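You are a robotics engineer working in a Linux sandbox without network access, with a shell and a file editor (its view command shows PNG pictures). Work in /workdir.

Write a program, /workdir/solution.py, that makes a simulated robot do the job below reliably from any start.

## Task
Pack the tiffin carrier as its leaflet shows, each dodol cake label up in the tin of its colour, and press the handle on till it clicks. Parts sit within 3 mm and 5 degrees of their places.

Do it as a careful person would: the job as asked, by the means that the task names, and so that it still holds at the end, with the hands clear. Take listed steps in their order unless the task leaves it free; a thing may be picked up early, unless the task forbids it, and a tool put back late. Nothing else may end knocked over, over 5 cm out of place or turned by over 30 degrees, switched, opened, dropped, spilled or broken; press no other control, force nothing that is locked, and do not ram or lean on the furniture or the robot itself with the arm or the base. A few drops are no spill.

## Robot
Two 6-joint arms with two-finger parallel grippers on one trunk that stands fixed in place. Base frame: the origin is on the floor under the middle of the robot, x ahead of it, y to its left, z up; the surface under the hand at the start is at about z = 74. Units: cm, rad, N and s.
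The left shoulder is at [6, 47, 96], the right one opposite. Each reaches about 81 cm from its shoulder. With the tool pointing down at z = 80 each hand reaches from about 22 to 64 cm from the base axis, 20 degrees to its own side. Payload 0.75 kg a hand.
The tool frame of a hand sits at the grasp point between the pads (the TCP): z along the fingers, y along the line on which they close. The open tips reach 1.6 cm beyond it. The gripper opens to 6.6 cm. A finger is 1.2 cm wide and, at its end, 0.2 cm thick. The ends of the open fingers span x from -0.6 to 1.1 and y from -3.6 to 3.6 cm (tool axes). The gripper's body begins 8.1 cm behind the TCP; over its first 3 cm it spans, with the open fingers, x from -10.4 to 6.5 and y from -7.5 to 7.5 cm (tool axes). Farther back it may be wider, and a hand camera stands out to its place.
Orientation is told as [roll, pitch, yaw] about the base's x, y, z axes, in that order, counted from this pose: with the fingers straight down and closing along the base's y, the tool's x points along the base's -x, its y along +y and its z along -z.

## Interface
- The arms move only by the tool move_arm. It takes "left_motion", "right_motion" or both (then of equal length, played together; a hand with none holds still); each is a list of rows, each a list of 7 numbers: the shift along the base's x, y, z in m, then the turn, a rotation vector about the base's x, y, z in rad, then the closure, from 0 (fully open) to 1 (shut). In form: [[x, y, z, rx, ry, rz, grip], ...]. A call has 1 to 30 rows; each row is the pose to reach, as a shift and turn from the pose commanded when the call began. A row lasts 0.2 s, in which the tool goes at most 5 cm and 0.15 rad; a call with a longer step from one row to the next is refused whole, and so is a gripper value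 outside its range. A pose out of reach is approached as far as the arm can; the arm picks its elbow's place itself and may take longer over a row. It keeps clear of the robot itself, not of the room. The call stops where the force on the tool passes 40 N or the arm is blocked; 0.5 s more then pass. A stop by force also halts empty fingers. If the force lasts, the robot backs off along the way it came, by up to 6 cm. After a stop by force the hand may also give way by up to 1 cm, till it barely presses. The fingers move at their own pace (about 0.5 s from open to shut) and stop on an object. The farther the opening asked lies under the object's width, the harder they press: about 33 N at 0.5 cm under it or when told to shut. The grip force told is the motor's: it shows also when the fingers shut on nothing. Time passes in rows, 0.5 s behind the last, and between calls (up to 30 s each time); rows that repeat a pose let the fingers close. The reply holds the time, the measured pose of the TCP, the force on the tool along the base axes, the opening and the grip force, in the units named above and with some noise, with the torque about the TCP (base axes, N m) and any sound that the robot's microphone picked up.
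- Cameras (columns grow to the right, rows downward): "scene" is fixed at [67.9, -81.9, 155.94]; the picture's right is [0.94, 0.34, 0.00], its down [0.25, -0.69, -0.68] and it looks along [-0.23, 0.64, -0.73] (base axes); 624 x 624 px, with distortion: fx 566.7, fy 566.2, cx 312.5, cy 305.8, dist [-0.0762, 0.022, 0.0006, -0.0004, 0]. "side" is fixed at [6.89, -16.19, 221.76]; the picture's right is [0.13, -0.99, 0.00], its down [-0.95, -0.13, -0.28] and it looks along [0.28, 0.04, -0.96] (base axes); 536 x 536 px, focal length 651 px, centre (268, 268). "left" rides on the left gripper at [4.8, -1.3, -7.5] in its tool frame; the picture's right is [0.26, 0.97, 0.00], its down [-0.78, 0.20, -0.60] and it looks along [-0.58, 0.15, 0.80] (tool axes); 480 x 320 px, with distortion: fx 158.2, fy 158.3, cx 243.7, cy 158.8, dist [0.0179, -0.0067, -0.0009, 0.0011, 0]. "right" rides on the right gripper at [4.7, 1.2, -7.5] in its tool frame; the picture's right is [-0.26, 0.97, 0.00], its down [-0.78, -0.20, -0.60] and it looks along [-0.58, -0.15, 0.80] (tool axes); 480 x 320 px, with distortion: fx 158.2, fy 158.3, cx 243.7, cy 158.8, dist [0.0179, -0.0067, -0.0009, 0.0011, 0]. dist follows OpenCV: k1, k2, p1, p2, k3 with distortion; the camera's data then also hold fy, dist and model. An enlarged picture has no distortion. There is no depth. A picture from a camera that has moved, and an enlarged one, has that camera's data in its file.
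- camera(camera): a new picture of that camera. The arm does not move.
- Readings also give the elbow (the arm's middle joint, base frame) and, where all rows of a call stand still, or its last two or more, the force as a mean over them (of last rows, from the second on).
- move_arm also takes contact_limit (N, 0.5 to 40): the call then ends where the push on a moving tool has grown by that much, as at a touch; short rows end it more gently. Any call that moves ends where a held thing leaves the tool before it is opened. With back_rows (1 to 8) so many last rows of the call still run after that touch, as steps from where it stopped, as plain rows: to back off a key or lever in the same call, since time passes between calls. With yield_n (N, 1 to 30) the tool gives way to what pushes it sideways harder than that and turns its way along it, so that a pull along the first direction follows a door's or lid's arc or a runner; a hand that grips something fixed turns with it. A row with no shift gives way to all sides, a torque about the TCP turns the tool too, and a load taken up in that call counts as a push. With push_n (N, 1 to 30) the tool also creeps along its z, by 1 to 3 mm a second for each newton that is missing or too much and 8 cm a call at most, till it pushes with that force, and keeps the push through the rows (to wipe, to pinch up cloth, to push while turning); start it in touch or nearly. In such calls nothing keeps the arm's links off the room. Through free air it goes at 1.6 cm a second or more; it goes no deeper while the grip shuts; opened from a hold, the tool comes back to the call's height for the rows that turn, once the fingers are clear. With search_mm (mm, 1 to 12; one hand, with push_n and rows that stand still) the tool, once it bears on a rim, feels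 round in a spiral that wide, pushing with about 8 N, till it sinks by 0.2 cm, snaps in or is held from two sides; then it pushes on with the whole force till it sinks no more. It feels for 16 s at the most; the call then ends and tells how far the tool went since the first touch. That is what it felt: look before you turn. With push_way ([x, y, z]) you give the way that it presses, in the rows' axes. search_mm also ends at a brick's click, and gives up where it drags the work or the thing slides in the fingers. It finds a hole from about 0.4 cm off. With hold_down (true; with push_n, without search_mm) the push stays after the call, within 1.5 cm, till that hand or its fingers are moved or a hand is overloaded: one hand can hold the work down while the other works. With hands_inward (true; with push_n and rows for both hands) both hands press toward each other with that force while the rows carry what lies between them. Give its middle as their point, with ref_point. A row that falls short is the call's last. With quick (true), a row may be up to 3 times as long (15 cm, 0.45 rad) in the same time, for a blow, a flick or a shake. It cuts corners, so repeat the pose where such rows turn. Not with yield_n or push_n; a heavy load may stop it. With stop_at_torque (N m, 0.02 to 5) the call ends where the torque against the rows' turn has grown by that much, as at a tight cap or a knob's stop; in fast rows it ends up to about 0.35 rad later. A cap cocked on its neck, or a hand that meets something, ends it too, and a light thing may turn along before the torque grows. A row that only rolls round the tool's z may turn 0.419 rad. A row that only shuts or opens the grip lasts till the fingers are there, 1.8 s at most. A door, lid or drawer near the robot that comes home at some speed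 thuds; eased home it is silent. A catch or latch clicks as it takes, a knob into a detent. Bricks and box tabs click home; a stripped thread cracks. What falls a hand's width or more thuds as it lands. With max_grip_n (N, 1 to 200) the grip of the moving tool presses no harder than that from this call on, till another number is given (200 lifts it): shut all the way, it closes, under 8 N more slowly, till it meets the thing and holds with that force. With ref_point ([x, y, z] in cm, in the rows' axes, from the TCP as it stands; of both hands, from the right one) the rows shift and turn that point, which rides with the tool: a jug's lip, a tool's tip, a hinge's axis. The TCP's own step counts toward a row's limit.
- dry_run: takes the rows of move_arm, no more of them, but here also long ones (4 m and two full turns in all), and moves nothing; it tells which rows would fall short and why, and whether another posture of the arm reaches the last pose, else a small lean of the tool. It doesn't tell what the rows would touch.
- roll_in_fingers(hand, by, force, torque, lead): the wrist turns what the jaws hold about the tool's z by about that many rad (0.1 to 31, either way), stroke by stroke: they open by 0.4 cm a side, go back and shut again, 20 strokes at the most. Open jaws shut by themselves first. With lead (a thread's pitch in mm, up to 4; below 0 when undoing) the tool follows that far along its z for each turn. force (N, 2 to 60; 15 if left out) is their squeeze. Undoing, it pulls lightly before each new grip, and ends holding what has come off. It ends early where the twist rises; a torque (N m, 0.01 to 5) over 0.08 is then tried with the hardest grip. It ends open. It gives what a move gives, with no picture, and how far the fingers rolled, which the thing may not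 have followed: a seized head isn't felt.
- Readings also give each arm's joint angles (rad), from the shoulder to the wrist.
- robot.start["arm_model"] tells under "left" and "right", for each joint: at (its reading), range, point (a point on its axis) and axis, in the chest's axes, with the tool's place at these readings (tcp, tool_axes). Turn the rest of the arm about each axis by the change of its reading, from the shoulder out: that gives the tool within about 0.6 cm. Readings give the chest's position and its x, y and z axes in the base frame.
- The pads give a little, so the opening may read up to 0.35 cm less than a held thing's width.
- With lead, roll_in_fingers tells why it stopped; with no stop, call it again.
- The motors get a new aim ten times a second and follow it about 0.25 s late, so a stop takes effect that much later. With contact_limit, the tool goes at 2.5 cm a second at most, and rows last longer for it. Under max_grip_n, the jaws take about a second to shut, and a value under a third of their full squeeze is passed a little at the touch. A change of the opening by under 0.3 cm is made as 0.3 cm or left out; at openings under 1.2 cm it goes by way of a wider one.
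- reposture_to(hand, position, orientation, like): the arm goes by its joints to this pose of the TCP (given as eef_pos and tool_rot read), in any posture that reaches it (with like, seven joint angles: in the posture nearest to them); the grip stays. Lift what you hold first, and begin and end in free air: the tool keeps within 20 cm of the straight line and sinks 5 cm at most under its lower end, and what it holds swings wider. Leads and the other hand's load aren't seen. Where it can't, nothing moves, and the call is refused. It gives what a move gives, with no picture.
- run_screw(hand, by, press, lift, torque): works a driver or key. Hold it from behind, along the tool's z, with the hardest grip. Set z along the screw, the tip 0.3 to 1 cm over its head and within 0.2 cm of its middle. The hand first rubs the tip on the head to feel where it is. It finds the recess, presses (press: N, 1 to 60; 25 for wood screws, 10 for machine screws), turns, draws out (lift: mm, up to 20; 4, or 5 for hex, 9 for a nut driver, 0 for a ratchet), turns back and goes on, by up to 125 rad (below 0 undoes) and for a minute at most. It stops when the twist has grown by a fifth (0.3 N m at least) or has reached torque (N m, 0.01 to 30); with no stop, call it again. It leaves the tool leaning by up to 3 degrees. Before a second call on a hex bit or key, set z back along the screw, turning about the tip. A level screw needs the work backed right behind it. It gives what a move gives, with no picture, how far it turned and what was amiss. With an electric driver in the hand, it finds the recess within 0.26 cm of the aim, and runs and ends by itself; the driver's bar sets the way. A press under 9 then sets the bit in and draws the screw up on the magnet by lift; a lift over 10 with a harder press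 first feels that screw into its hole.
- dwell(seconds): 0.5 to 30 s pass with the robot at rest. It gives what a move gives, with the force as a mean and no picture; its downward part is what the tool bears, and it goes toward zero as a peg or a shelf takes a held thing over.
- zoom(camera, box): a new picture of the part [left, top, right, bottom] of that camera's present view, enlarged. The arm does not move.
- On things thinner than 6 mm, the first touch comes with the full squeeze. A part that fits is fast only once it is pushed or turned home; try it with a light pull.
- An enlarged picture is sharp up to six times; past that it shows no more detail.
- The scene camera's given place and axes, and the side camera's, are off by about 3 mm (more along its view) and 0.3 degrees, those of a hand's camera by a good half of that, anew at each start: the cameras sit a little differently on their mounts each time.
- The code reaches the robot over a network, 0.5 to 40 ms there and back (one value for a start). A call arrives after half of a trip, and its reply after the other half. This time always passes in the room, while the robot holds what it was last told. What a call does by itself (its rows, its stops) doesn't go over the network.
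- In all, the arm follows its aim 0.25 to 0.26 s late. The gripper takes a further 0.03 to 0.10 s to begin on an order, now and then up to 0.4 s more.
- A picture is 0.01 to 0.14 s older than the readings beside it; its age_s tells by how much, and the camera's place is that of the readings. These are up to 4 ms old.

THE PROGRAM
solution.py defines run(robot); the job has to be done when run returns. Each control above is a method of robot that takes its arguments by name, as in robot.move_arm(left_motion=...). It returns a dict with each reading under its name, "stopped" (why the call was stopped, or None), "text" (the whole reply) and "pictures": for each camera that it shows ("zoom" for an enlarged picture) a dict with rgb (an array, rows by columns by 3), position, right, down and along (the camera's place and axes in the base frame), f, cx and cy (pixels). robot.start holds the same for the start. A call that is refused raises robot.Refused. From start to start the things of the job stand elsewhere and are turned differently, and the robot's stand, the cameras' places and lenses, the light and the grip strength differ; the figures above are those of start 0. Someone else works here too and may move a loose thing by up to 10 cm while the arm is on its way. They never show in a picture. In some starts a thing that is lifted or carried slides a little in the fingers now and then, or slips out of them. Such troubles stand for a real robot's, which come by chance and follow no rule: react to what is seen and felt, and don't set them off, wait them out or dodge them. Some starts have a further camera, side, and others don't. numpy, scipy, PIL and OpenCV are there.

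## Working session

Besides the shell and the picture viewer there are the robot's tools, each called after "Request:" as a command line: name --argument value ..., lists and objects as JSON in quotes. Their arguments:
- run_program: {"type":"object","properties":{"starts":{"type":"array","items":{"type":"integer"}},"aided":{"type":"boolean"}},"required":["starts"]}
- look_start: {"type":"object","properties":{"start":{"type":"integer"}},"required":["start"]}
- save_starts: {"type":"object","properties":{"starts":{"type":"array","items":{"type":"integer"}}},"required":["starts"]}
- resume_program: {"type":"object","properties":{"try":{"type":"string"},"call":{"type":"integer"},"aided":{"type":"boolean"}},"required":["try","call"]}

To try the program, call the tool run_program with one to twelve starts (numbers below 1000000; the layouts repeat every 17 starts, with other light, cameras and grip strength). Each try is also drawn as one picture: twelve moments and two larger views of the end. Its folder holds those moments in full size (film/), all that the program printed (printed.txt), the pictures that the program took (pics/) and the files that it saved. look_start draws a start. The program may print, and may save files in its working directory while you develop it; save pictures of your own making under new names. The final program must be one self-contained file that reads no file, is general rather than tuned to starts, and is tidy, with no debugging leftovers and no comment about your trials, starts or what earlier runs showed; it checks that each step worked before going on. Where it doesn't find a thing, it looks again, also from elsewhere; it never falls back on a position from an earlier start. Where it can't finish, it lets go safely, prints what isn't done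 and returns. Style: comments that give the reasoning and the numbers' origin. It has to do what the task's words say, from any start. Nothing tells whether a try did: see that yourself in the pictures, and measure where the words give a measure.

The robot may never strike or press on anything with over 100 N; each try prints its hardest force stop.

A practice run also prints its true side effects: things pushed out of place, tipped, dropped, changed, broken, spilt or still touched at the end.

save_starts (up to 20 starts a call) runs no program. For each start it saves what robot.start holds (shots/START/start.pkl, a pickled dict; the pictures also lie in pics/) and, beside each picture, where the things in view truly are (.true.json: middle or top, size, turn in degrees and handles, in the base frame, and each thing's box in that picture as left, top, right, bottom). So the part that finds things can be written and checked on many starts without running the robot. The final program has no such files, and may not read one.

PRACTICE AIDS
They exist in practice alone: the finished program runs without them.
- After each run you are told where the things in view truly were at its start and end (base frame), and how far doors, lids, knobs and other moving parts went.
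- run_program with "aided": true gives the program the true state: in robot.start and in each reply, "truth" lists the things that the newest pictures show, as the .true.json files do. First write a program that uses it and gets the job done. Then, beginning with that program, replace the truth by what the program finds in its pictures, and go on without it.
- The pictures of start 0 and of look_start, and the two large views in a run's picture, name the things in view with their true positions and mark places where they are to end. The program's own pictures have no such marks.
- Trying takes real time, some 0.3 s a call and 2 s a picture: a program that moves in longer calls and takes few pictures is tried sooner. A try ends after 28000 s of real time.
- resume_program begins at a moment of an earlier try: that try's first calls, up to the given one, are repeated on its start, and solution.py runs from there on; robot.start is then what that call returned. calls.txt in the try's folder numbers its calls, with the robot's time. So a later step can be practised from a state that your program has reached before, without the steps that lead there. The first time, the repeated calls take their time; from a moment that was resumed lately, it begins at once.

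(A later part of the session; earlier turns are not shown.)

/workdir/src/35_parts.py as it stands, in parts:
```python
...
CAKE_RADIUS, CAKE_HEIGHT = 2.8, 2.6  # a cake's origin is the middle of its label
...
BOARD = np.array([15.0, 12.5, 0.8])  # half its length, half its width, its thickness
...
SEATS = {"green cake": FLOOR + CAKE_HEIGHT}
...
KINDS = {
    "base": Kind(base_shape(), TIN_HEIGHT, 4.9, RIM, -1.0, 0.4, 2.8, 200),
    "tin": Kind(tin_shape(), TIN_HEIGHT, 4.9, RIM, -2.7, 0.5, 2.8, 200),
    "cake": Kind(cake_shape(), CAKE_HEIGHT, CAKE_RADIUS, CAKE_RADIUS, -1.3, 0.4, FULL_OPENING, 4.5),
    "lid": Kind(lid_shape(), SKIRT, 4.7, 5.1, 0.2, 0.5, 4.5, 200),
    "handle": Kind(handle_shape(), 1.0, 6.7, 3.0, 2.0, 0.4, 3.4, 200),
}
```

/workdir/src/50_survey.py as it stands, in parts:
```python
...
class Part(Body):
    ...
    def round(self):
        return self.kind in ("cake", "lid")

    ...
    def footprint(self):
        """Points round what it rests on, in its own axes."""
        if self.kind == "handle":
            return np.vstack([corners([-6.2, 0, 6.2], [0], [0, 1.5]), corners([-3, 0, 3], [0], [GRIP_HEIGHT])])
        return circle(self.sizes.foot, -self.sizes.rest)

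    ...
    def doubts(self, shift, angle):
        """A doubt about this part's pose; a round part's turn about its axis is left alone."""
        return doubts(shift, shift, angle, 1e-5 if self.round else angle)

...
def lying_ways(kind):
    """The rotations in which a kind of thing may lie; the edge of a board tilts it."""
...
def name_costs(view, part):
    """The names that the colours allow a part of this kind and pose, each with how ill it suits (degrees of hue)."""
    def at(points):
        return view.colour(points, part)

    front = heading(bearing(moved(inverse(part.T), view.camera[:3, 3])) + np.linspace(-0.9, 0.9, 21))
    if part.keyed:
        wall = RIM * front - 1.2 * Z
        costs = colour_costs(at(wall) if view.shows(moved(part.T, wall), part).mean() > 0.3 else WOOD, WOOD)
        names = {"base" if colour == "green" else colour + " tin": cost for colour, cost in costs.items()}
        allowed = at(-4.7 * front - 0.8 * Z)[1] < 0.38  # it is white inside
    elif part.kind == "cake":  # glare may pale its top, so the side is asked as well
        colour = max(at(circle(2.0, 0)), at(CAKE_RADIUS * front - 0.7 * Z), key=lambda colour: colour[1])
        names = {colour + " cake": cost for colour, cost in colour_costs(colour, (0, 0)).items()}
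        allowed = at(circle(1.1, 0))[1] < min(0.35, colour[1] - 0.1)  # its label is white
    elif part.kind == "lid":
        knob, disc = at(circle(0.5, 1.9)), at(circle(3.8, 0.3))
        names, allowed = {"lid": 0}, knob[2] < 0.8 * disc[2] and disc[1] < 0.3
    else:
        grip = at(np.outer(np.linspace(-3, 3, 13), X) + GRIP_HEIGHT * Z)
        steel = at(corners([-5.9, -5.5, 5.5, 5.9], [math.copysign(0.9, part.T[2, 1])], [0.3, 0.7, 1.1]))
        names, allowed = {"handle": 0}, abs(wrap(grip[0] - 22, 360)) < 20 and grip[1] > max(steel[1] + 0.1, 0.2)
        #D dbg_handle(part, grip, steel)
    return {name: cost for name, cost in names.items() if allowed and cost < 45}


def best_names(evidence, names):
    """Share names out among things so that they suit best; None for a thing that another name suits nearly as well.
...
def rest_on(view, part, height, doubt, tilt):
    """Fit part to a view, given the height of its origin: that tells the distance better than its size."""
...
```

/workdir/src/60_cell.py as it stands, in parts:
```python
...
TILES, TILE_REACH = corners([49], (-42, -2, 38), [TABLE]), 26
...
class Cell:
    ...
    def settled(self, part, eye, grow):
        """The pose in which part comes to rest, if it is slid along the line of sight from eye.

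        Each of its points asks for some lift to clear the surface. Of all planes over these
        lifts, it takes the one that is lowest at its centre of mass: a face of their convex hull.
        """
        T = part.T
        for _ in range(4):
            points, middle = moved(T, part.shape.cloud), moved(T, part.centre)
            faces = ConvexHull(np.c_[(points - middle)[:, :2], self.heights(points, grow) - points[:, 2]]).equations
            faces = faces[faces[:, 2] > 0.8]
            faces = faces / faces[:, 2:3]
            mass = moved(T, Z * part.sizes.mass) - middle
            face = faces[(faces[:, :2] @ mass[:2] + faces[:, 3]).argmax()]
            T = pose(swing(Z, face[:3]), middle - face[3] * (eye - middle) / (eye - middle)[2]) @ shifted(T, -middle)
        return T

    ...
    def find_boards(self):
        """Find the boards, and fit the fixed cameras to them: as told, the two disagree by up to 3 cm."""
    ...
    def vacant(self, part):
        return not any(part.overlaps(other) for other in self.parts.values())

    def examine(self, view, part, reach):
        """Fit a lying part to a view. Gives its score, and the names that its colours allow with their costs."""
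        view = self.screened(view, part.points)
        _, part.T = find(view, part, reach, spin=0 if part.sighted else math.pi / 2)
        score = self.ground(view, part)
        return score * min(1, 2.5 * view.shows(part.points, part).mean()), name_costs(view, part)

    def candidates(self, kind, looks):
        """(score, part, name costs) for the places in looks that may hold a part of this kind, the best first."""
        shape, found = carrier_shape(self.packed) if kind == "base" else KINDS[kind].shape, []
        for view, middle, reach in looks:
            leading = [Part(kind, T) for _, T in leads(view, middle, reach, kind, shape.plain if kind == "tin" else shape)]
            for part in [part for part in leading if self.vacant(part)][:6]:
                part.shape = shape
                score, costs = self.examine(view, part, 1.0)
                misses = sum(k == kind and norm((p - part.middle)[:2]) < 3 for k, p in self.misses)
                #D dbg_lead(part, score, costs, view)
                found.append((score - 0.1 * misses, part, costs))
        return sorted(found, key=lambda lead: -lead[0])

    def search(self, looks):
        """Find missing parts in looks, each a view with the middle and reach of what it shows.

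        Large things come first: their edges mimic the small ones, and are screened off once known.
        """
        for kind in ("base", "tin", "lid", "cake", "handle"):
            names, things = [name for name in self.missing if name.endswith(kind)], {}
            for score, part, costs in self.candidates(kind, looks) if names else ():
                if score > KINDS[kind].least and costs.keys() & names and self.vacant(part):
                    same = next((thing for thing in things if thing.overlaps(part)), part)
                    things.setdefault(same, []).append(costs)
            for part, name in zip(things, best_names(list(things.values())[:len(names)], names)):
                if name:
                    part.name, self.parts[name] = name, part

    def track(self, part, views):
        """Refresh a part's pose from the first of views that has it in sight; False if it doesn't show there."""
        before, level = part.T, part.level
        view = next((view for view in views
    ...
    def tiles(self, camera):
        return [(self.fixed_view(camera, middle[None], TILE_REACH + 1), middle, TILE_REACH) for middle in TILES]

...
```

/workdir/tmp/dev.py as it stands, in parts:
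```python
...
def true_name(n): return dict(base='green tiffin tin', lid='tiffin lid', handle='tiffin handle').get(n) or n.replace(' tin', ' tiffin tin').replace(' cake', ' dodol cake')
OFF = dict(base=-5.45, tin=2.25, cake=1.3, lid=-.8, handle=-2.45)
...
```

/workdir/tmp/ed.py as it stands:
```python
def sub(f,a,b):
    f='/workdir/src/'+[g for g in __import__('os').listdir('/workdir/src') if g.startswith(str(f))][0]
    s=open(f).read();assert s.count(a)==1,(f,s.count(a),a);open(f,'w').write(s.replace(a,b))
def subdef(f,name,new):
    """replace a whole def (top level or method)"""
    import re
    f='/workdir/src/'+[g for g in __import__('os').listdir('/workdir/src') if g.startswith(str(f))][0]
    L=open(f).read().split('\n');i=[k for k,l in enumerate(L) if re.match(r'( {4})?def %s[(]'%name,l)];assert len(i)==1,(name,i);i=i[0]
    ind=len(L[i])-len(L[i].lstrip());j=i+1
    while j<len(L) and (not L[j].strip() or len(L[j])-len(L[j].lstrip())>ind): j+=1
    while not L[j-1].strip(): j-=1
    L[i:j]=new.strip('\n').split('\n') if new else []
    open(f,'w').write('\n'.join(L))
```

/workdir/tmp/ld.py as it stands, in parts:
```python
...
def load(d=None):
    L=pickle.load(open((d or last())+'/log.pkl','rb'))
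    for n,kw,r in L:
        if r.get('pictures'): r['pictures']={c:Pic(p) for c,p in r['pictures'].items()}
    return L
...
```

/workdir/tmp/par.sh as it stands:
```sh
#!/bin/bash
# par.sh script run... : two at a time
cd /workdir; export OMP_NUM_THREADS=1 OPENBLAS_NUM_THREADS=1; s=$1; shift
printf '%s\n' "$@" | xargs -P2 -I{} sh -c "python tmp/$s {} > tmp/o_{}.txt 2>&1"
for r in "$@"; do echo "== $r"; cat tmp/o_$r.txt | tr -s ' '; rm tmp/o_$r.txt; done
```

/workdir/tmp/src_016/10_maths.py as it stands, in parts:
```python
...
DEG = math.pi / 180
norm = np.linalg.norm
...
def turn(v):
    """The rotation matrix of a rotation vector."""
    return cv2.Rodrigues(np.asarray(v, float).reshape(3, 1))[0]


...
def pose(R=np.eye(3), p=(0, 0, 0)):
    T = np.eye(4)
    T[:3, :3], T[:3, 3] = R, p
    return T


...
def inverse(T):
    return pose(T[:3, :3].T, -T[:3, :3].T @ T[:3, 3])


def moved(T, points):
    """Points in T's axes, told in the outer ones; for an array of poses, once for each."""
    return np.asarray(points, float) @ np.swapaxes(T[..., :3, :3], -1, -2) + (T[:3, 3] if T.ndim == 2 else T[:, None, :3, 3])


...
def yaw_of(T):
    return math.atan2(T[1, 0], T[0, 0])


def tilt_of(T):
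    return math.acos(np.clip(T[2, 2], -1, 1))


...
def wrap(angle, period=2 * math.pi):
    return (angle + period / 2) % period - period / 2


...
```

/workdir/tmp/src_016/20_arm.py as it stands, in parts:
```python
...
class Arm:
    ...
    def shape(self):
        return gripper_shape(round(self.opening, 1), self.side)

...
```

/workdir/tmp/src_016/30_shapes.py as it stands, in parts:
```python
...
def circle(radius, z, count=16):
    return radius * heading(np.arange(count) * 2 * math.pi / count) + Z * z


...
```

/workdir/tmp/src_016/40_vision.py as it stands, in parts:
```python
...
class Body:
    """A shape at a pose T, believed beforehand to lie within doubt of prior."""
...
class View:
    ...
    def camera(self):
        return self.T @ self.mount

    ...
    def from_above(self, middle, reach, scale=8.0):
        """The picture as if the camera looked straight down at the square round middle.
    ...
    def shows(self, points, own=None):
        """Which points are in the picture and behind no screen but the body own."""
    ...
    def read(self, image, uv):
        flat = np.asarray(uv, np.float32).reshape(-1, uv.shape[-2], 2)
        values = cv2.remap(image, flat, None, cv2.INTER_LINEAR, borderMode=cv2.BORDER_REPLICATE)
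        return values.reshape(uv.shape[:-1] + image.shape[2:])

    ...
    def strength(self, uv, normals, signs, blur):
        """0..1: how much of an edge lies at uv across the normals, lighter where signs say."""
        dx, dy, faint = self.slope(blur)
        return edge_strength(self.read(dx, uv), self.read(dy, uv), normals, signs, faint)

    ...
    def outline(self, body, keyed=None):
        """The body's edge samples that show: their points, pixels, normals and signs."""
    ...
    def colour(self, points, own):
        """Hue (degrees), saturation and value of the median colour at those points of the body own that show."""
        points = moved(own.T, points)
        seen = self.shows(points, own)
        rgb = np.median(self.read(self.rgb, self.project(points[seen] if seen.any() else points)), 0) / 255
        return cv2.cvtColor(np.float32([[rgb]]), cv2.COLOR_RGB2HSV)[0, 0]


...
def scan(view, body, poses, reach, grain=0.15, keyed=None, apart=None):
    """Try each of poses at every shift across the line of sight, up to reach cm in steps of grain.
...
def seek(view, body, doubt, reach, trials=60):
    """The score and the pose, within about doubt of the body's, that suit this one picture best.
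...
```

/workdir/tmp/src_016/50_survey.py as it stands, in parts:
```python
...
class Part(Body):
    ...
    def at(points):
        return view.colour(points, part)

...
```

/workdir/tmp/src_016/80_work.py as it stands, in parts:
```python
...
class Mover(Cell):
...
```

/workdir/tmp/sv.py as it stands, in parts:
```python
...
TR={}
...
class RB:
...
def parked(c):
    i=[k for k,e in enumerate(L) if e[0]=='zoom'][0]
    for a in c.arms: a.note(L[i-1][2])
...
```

```bash
cd /workdir/tmp; cat > c7.py <<'E'
exec(open('/workdir/tmp/sv.py').read().split("if __name__")[0])
c=Mover(RB());parked(c);c.find_boards()
def truepart(n):
    t=TR[true_name(n)];k=n.split()[-1];R=turn(Z*t['yaw']*DEG)
    if k=='handle': return None
    return Part(n,pose(R,np.array(t['centre'])+OFF[k]*R[:,2]))
def keyed(v,p):
    _,uv,n,s=v.outline(p,True);return v.strength(uv,n,s,1.0).sum()/(len(uv)+10) if len(uv) else 0
P={n:truepart(n) for n in ('base',*SEATS) if n!='handle'}
o={}
for cam in c.cameras:
    T=c.tiles(cam)
    for n in ('base','yellow tin','red tin','purple tin'):
        r=[]
        for k in('base','tin'):
            p=Part(k,P[n].T);c.parts={}
            v=T[norm(TILES-p.middle,axis=1).argmin()][0];s,_=c.examine(v,p,1.5);r.append('%2.0f/%2.0f'%(100*s,100*keyed(v,p)))
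        if v.shows(p.points,p).mean()>.5: o.setdefault('base' if n=='base' else 'tin',[]).append(cam[1]+' '.join(r))
    t=TR['tiffin handle'];m=np.array(t['centre']);v,mid,reach=T[norm(TILES-m,axis=1).argmin()]
    top=v.from_above(mid+2*Z,reach+7);poses=[pose(R,mid+Z*1.4) for R in lying_ways('handle')]
    Ls=scan(top,Body(KINDS['handle'].shape,poses[0]),poses,reach,.25,apart=3)
    o.setdefault('h',[]).append([(k,round(float(s),2),round(wrap(yaw_of(X_)/DEG-t['yaw']))) for k,(s,X_) in enumerate(Ls) if norm((moved(X_,2.45*Z)-m)[:2])<2.5][:1]+[round(float(Ls[0][0]),2),t['tilt']])
print(o)
E
cd ..; tmp/par.sh c7.py $(cd runs; ls -d 016*) | paste - - | tr -d "'" | cut -c13-
```

```text
5003	{base: [c56/49 45/22, i55/45 48/26], tin: [c37/11 61/35, i45/19 74/65, i49/29 74/69, i38/31 70/66], h: [[(0, 0.45, 0), 0.45, 83], [(0, 0.49, 0), 0.49, 83]]}
5008	{base: [c64/56 46/22, i51/49 37/24], tin: [c32/12 67/61, c39/ 8 70/57, c39/11 70/65, i34/26 59/59, i48/29 70/62, i43/21 70/64], h: [[(0, 0.51, 2), 0.51, 92], [(0, 0.53, 2), 0.53, 92]]}
5012	{tin: [c46/16 70/37, i36/16 64/60, i49/23 78/69, i47/20 70/62], h: [[0.41, 92], [(0, 0.57, -2), 0.57, 92]], base: [i54/42 48/24]}
5015	{tin: [c36/13 72/71, c41/ 8 73/61, i37/21 65/65, i42/17 69/59, i40/18 72/69], h: [[0.37, 92], [(0, 0.58, 2), 0.58, 92]], base: [i54/43 43/22]}
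5019	{base: [c56/43 48/22, i59/51 46/23], tin: [c43/14 73/59, c41/16 69/58, c34/ 9 63/57, i35/11 62/53, i40/14 69/58, i31/ 9 65/60], h: [[(0, 0.45, -3), 0.45, 105], [(0, 0.41, -1), 0.41, 105]]}
5020	{base: [c63/53 47/17, i60/56 42/24], tin: [c41/14 74/63, c43/20 71/58, c45/24 70/60, i37/33 65/67, i48/23 74/64, i39/27 73/69], h: [[(1, 0.39, 0), 0.4, 83], [(0, 0.59, 0), 0.59, 83]]}
5021	{tin: [c59/17 68/53, c37/13 63/48, i38/13 68/61, i43/17 73/60, i44/19 71/61], h: [[0.42, 92], [(0, 0.48, -2), 0.48, 92]], base: [i56/44 50/25]}
5026	{base: [c66/57 49/23, i59/48 49/25], tin: [c42/15 71/54, c37/20 62/57, i44/16 76/67, i43/59 70/70, i40/26 69/65], h: [[(0, 0.52, 0), 0.52, 92], [(0, 0.5, 0), 0.5, 92]]}
5029	{base: [c55/44 44/17, i51/38 48/24], tin: [c34/13 71/72, c48/22 75/65, c40/13 72/64, i44/31 67/66, i46/35 73/61, i44/21 69/61], h: [[(0, 0.45, -2), 0.45, 92], [(0, 0.5, -2), 0.5, 92]]}
5030	{base: [c55/43 52/36, i55/48 41/22], tin: [c46/17 60/50, c45/24 59/52, i49/32 70/67, i40/13 71/67, i47/20 67/60], h: [[(0, 0.5, 0), 0.5, 92], [(0, 0.56, 0), 0.56, 92]]}
5032	{base: [c59/48 49/23, i56/59 39/19], tin: [c36/58 64/68, c42/14 69/63, c42/15 72/63, i41/24 67/65, i42/32 70/67, i38/30 71/70], h: [[(0, 0.46, 2), 0.46, 92], [(0, 0.55, 2), 0.55, 92]]}
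5033	{tin: [c44/14 78/65, c57/34 76/67, i45/22 75/68, i47/21 76/66, i41/18 72/67], h: [[0.39, 92], [(0, 0.53, 1), 0.53, 92]], base: [i62/54 50/26]}
```

```bash
cd /workdir/tmp; cat > e1.py <<'E'
from ed import *
sub(60,'''points, middle = moved(T, part.shape.cloud), moved(T, part.centre)''','''points, middle = moved(T, np.vstack([part.shape.cloud, part.footprint])), moved(T, part.centre)''')
sub(50,'circle(self.sizes.foot, -self.sizes.rest)','circle(self.sizes.foot, -self.sizes.rest, 64)')
sub(50,'''        colour = max(at(circle(2.0, 0)), at(CAKE_RADIUS * front - 0.7 * Z), key=lambda colour: colour[1])
''','''        colour = max(at(circle(2.0, 0)), at(CAKE_RADIUS * front - 0.7 * Z), key=lambda seen: min(seen[1], 0.2))
''')
sub(50,"# glare may pale its top, so the side is asked as well","# where glare pales its top, the side tells")
subdef(60,'search','''
    def search(self, looks):
        """Find missing parts in looks, each a view with the middle and reach of what it shows.

        Large things come first, as their edges mimic the small ones; and a tin passes for
        the base more easily than the base for a tin.
        """
        taken = list(self.parts.values())
        for kind in ("tin", "base", "lid", "cake", "handle"):
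            names, things = [name for name in self.missing if name.endswith(kind)], {}
            for score, part, costs in self.candidates(kind, looks, taken) if names else ():
                if score > KINDS[kind].least and costs.keys() & names and not any(map(part.overlaps, taken)):
                    things.setdefault(next(filter(part.overlaps, things), part), []).append(costs)
            for part, name in zip(things, best_names(list(things.values())[:len(names)], names)):
                taken.append(part)
                if name:
                    part.name, self.parts[name] = name, part
''')
subdef(60,'vacant','')
sub(60,'def candidates(self, kind, looks):','def candidates(self, kind, looks, taken):')
sub(60,'if self.vacant(part)][:6]','if not any(map(part.overlaps, taken))][:5]')
sub(35,'RIM, -2.7, 0.5,','RIM, -2.7, 0.54,')
sub(35,'2.0, 0.4, 3.4','2.0, 0.44, 3.4')
sub(35,'RIM, -1.0, 0.4,','RIM, -1.0, 0.44,')
E
python e1.py; cat > c8.py <<'E'
exec(open('/workdir/tmp/sv.py').read().split("if __name__")[0])
c=Mover(RB());parked(c);c.find_boards();T=c.tiles('side');rows=[]
LE=pickle.load(open('/workdir/tmp/LE_both_%s.pkl'%sys.argv[1][-4:],'rb'))
for n in SEATS:
    r=max([r for r in LE if r['true']==n],key=lambda r:r['score']);p=Part(n,r['T']);t=TR[true_name(n)]
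    v=T[norm(TILES-p.middle,axis=1).argmin()][0];p.T=seek(v,p,p.doubts(.1,.02),1.2,8)[1];rest_on(v,p,p.T[2,3],.05,.005);free=p.T;eye=v.camera[:3,3]
    a=[]
    for g in(-.6,-.3,0,.3,.6):
        p.T=free;a.append(round(tilt_of(c.settled(p,eye,g))/DEG))
    d=min((np.abs(moved(inverse(b),p.middle)[:2])-BOARD[:2]).max() for b in c.boards)
    if len(set(a+[t['tilt']]))>1 and not(p.kind=='handle' and abs(np.array(a)-92).max()<2 and t['tilt']==92): print(n,'d%.1f'%d,'true',t['tilt'],a)
E
cd ..; tmp/par.sh c8.py $(cd runs; ls -d 016*) | grep -v == | sed 's/^[a-z]* \(tin\|cake\)/\1/' | sort | paste - - 
```

```text
cake d-0.1 true 0 [18, 0, 16, 0, 0]	cake d-0.6 true 0 [12, 12, 15, 13, 15]
cake d0.8 true 18 [12, 14, 15, 18, 15]	cake d0.9 true 18 [12, 13, 14, 18, 0]
cake d1.1 true 16 [11, 13, 14, 15, 18]	cake d1.4 true 14 [9, 10, 11, 11, 12]
cake d1.6 true 13 [10, 11, 11, 12, 14]	cake d1.6 true 13 [9, 9, 10, 10, 11]
cake d1.7 true 12 [9, 10, 10, 11, 13]	cake d1.7 true 13 [10, 10, 11, 12, 14]
cake d1.8 true 12 [9, 10, 10, 11, 12]	cake d1.8 true 12 [9, 9, 9, 10, 10]
cake d1.9 true 12 [9, 9, 9, 10, 10]	cake d1.9 true 12 [9, 9, 9, 9, 10]
handle d-0.2 true 83 [84, 84, 84, 84, 85]	handle d-0.2 true 83 [84, 84, 84, 84, 85]
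handle d-0.2 true 92 [93, 94, 94, 94, 96]	handle d-0.9 true 92 [97, 98, 98, 99, 99]
handle d-5.4 true 92 [94, 94, 94, 94, 94]	handle d-6.6 true 92 [94, 94, 94, 94, 94]
handle d0.2 true 105 [105, 106, 105, 97, 93]	handle d4.6 true 92 [94, 94, 94, 94, 94]
handle d4.6 true 92 [94, 94, 94, 94, 94]	handle d6.2 true 92 [94, 94, 94, 94, 94]
handle d6.3 true 92 [94, 94, 94, 94, 94]	handle d9.2 true 92 [94, 94, 94, 94, 94]
lid d-0.2 true 0 [9, 9, 10, 0, 0]	lid d-0.3 true 0 [9, 10, 10, 0, 0]
lid d-0.3 true 0 [9, 9, 0, 0, 0]	lid d1.0 true 9 [7, 7, 8, 8, 9]
lid d1.0 true 9 [7, 8, 8, 8, 9]	lid d1.4 true 8 [7, 7, 7, 8, 8]
tin d-0.2 true 0 [6, 6, 7, 7, 8]	tin d-0.7 true 0 [6, 6, 6, 7, 7]
tin d-0.8 true 0 [6, 6, 6, 7, 7]	tin d-0.9 true 0 [6, 7, 7, 7, 8]
tin d-1.0 true 0 [6, 7, 7, 8, 8]	tin d-1.0 true 0 [8, 0, 0, 0, 0]
tin d-1.0 true 0 [8, 0, 0, 0, 0]	tin d-1.4 true 0 [7, 7, 8, 8, 9]
tin d-2.8 true 0 [8, 8, 0, 0, 0]	tin d2.8 true 7 [6, 6, 6, 7, 7]
tin d2.8 true 7 [6, 6, 6, 7, 7]	tin d4.2 true 6 [5, 5, 5, 5, 6]
```

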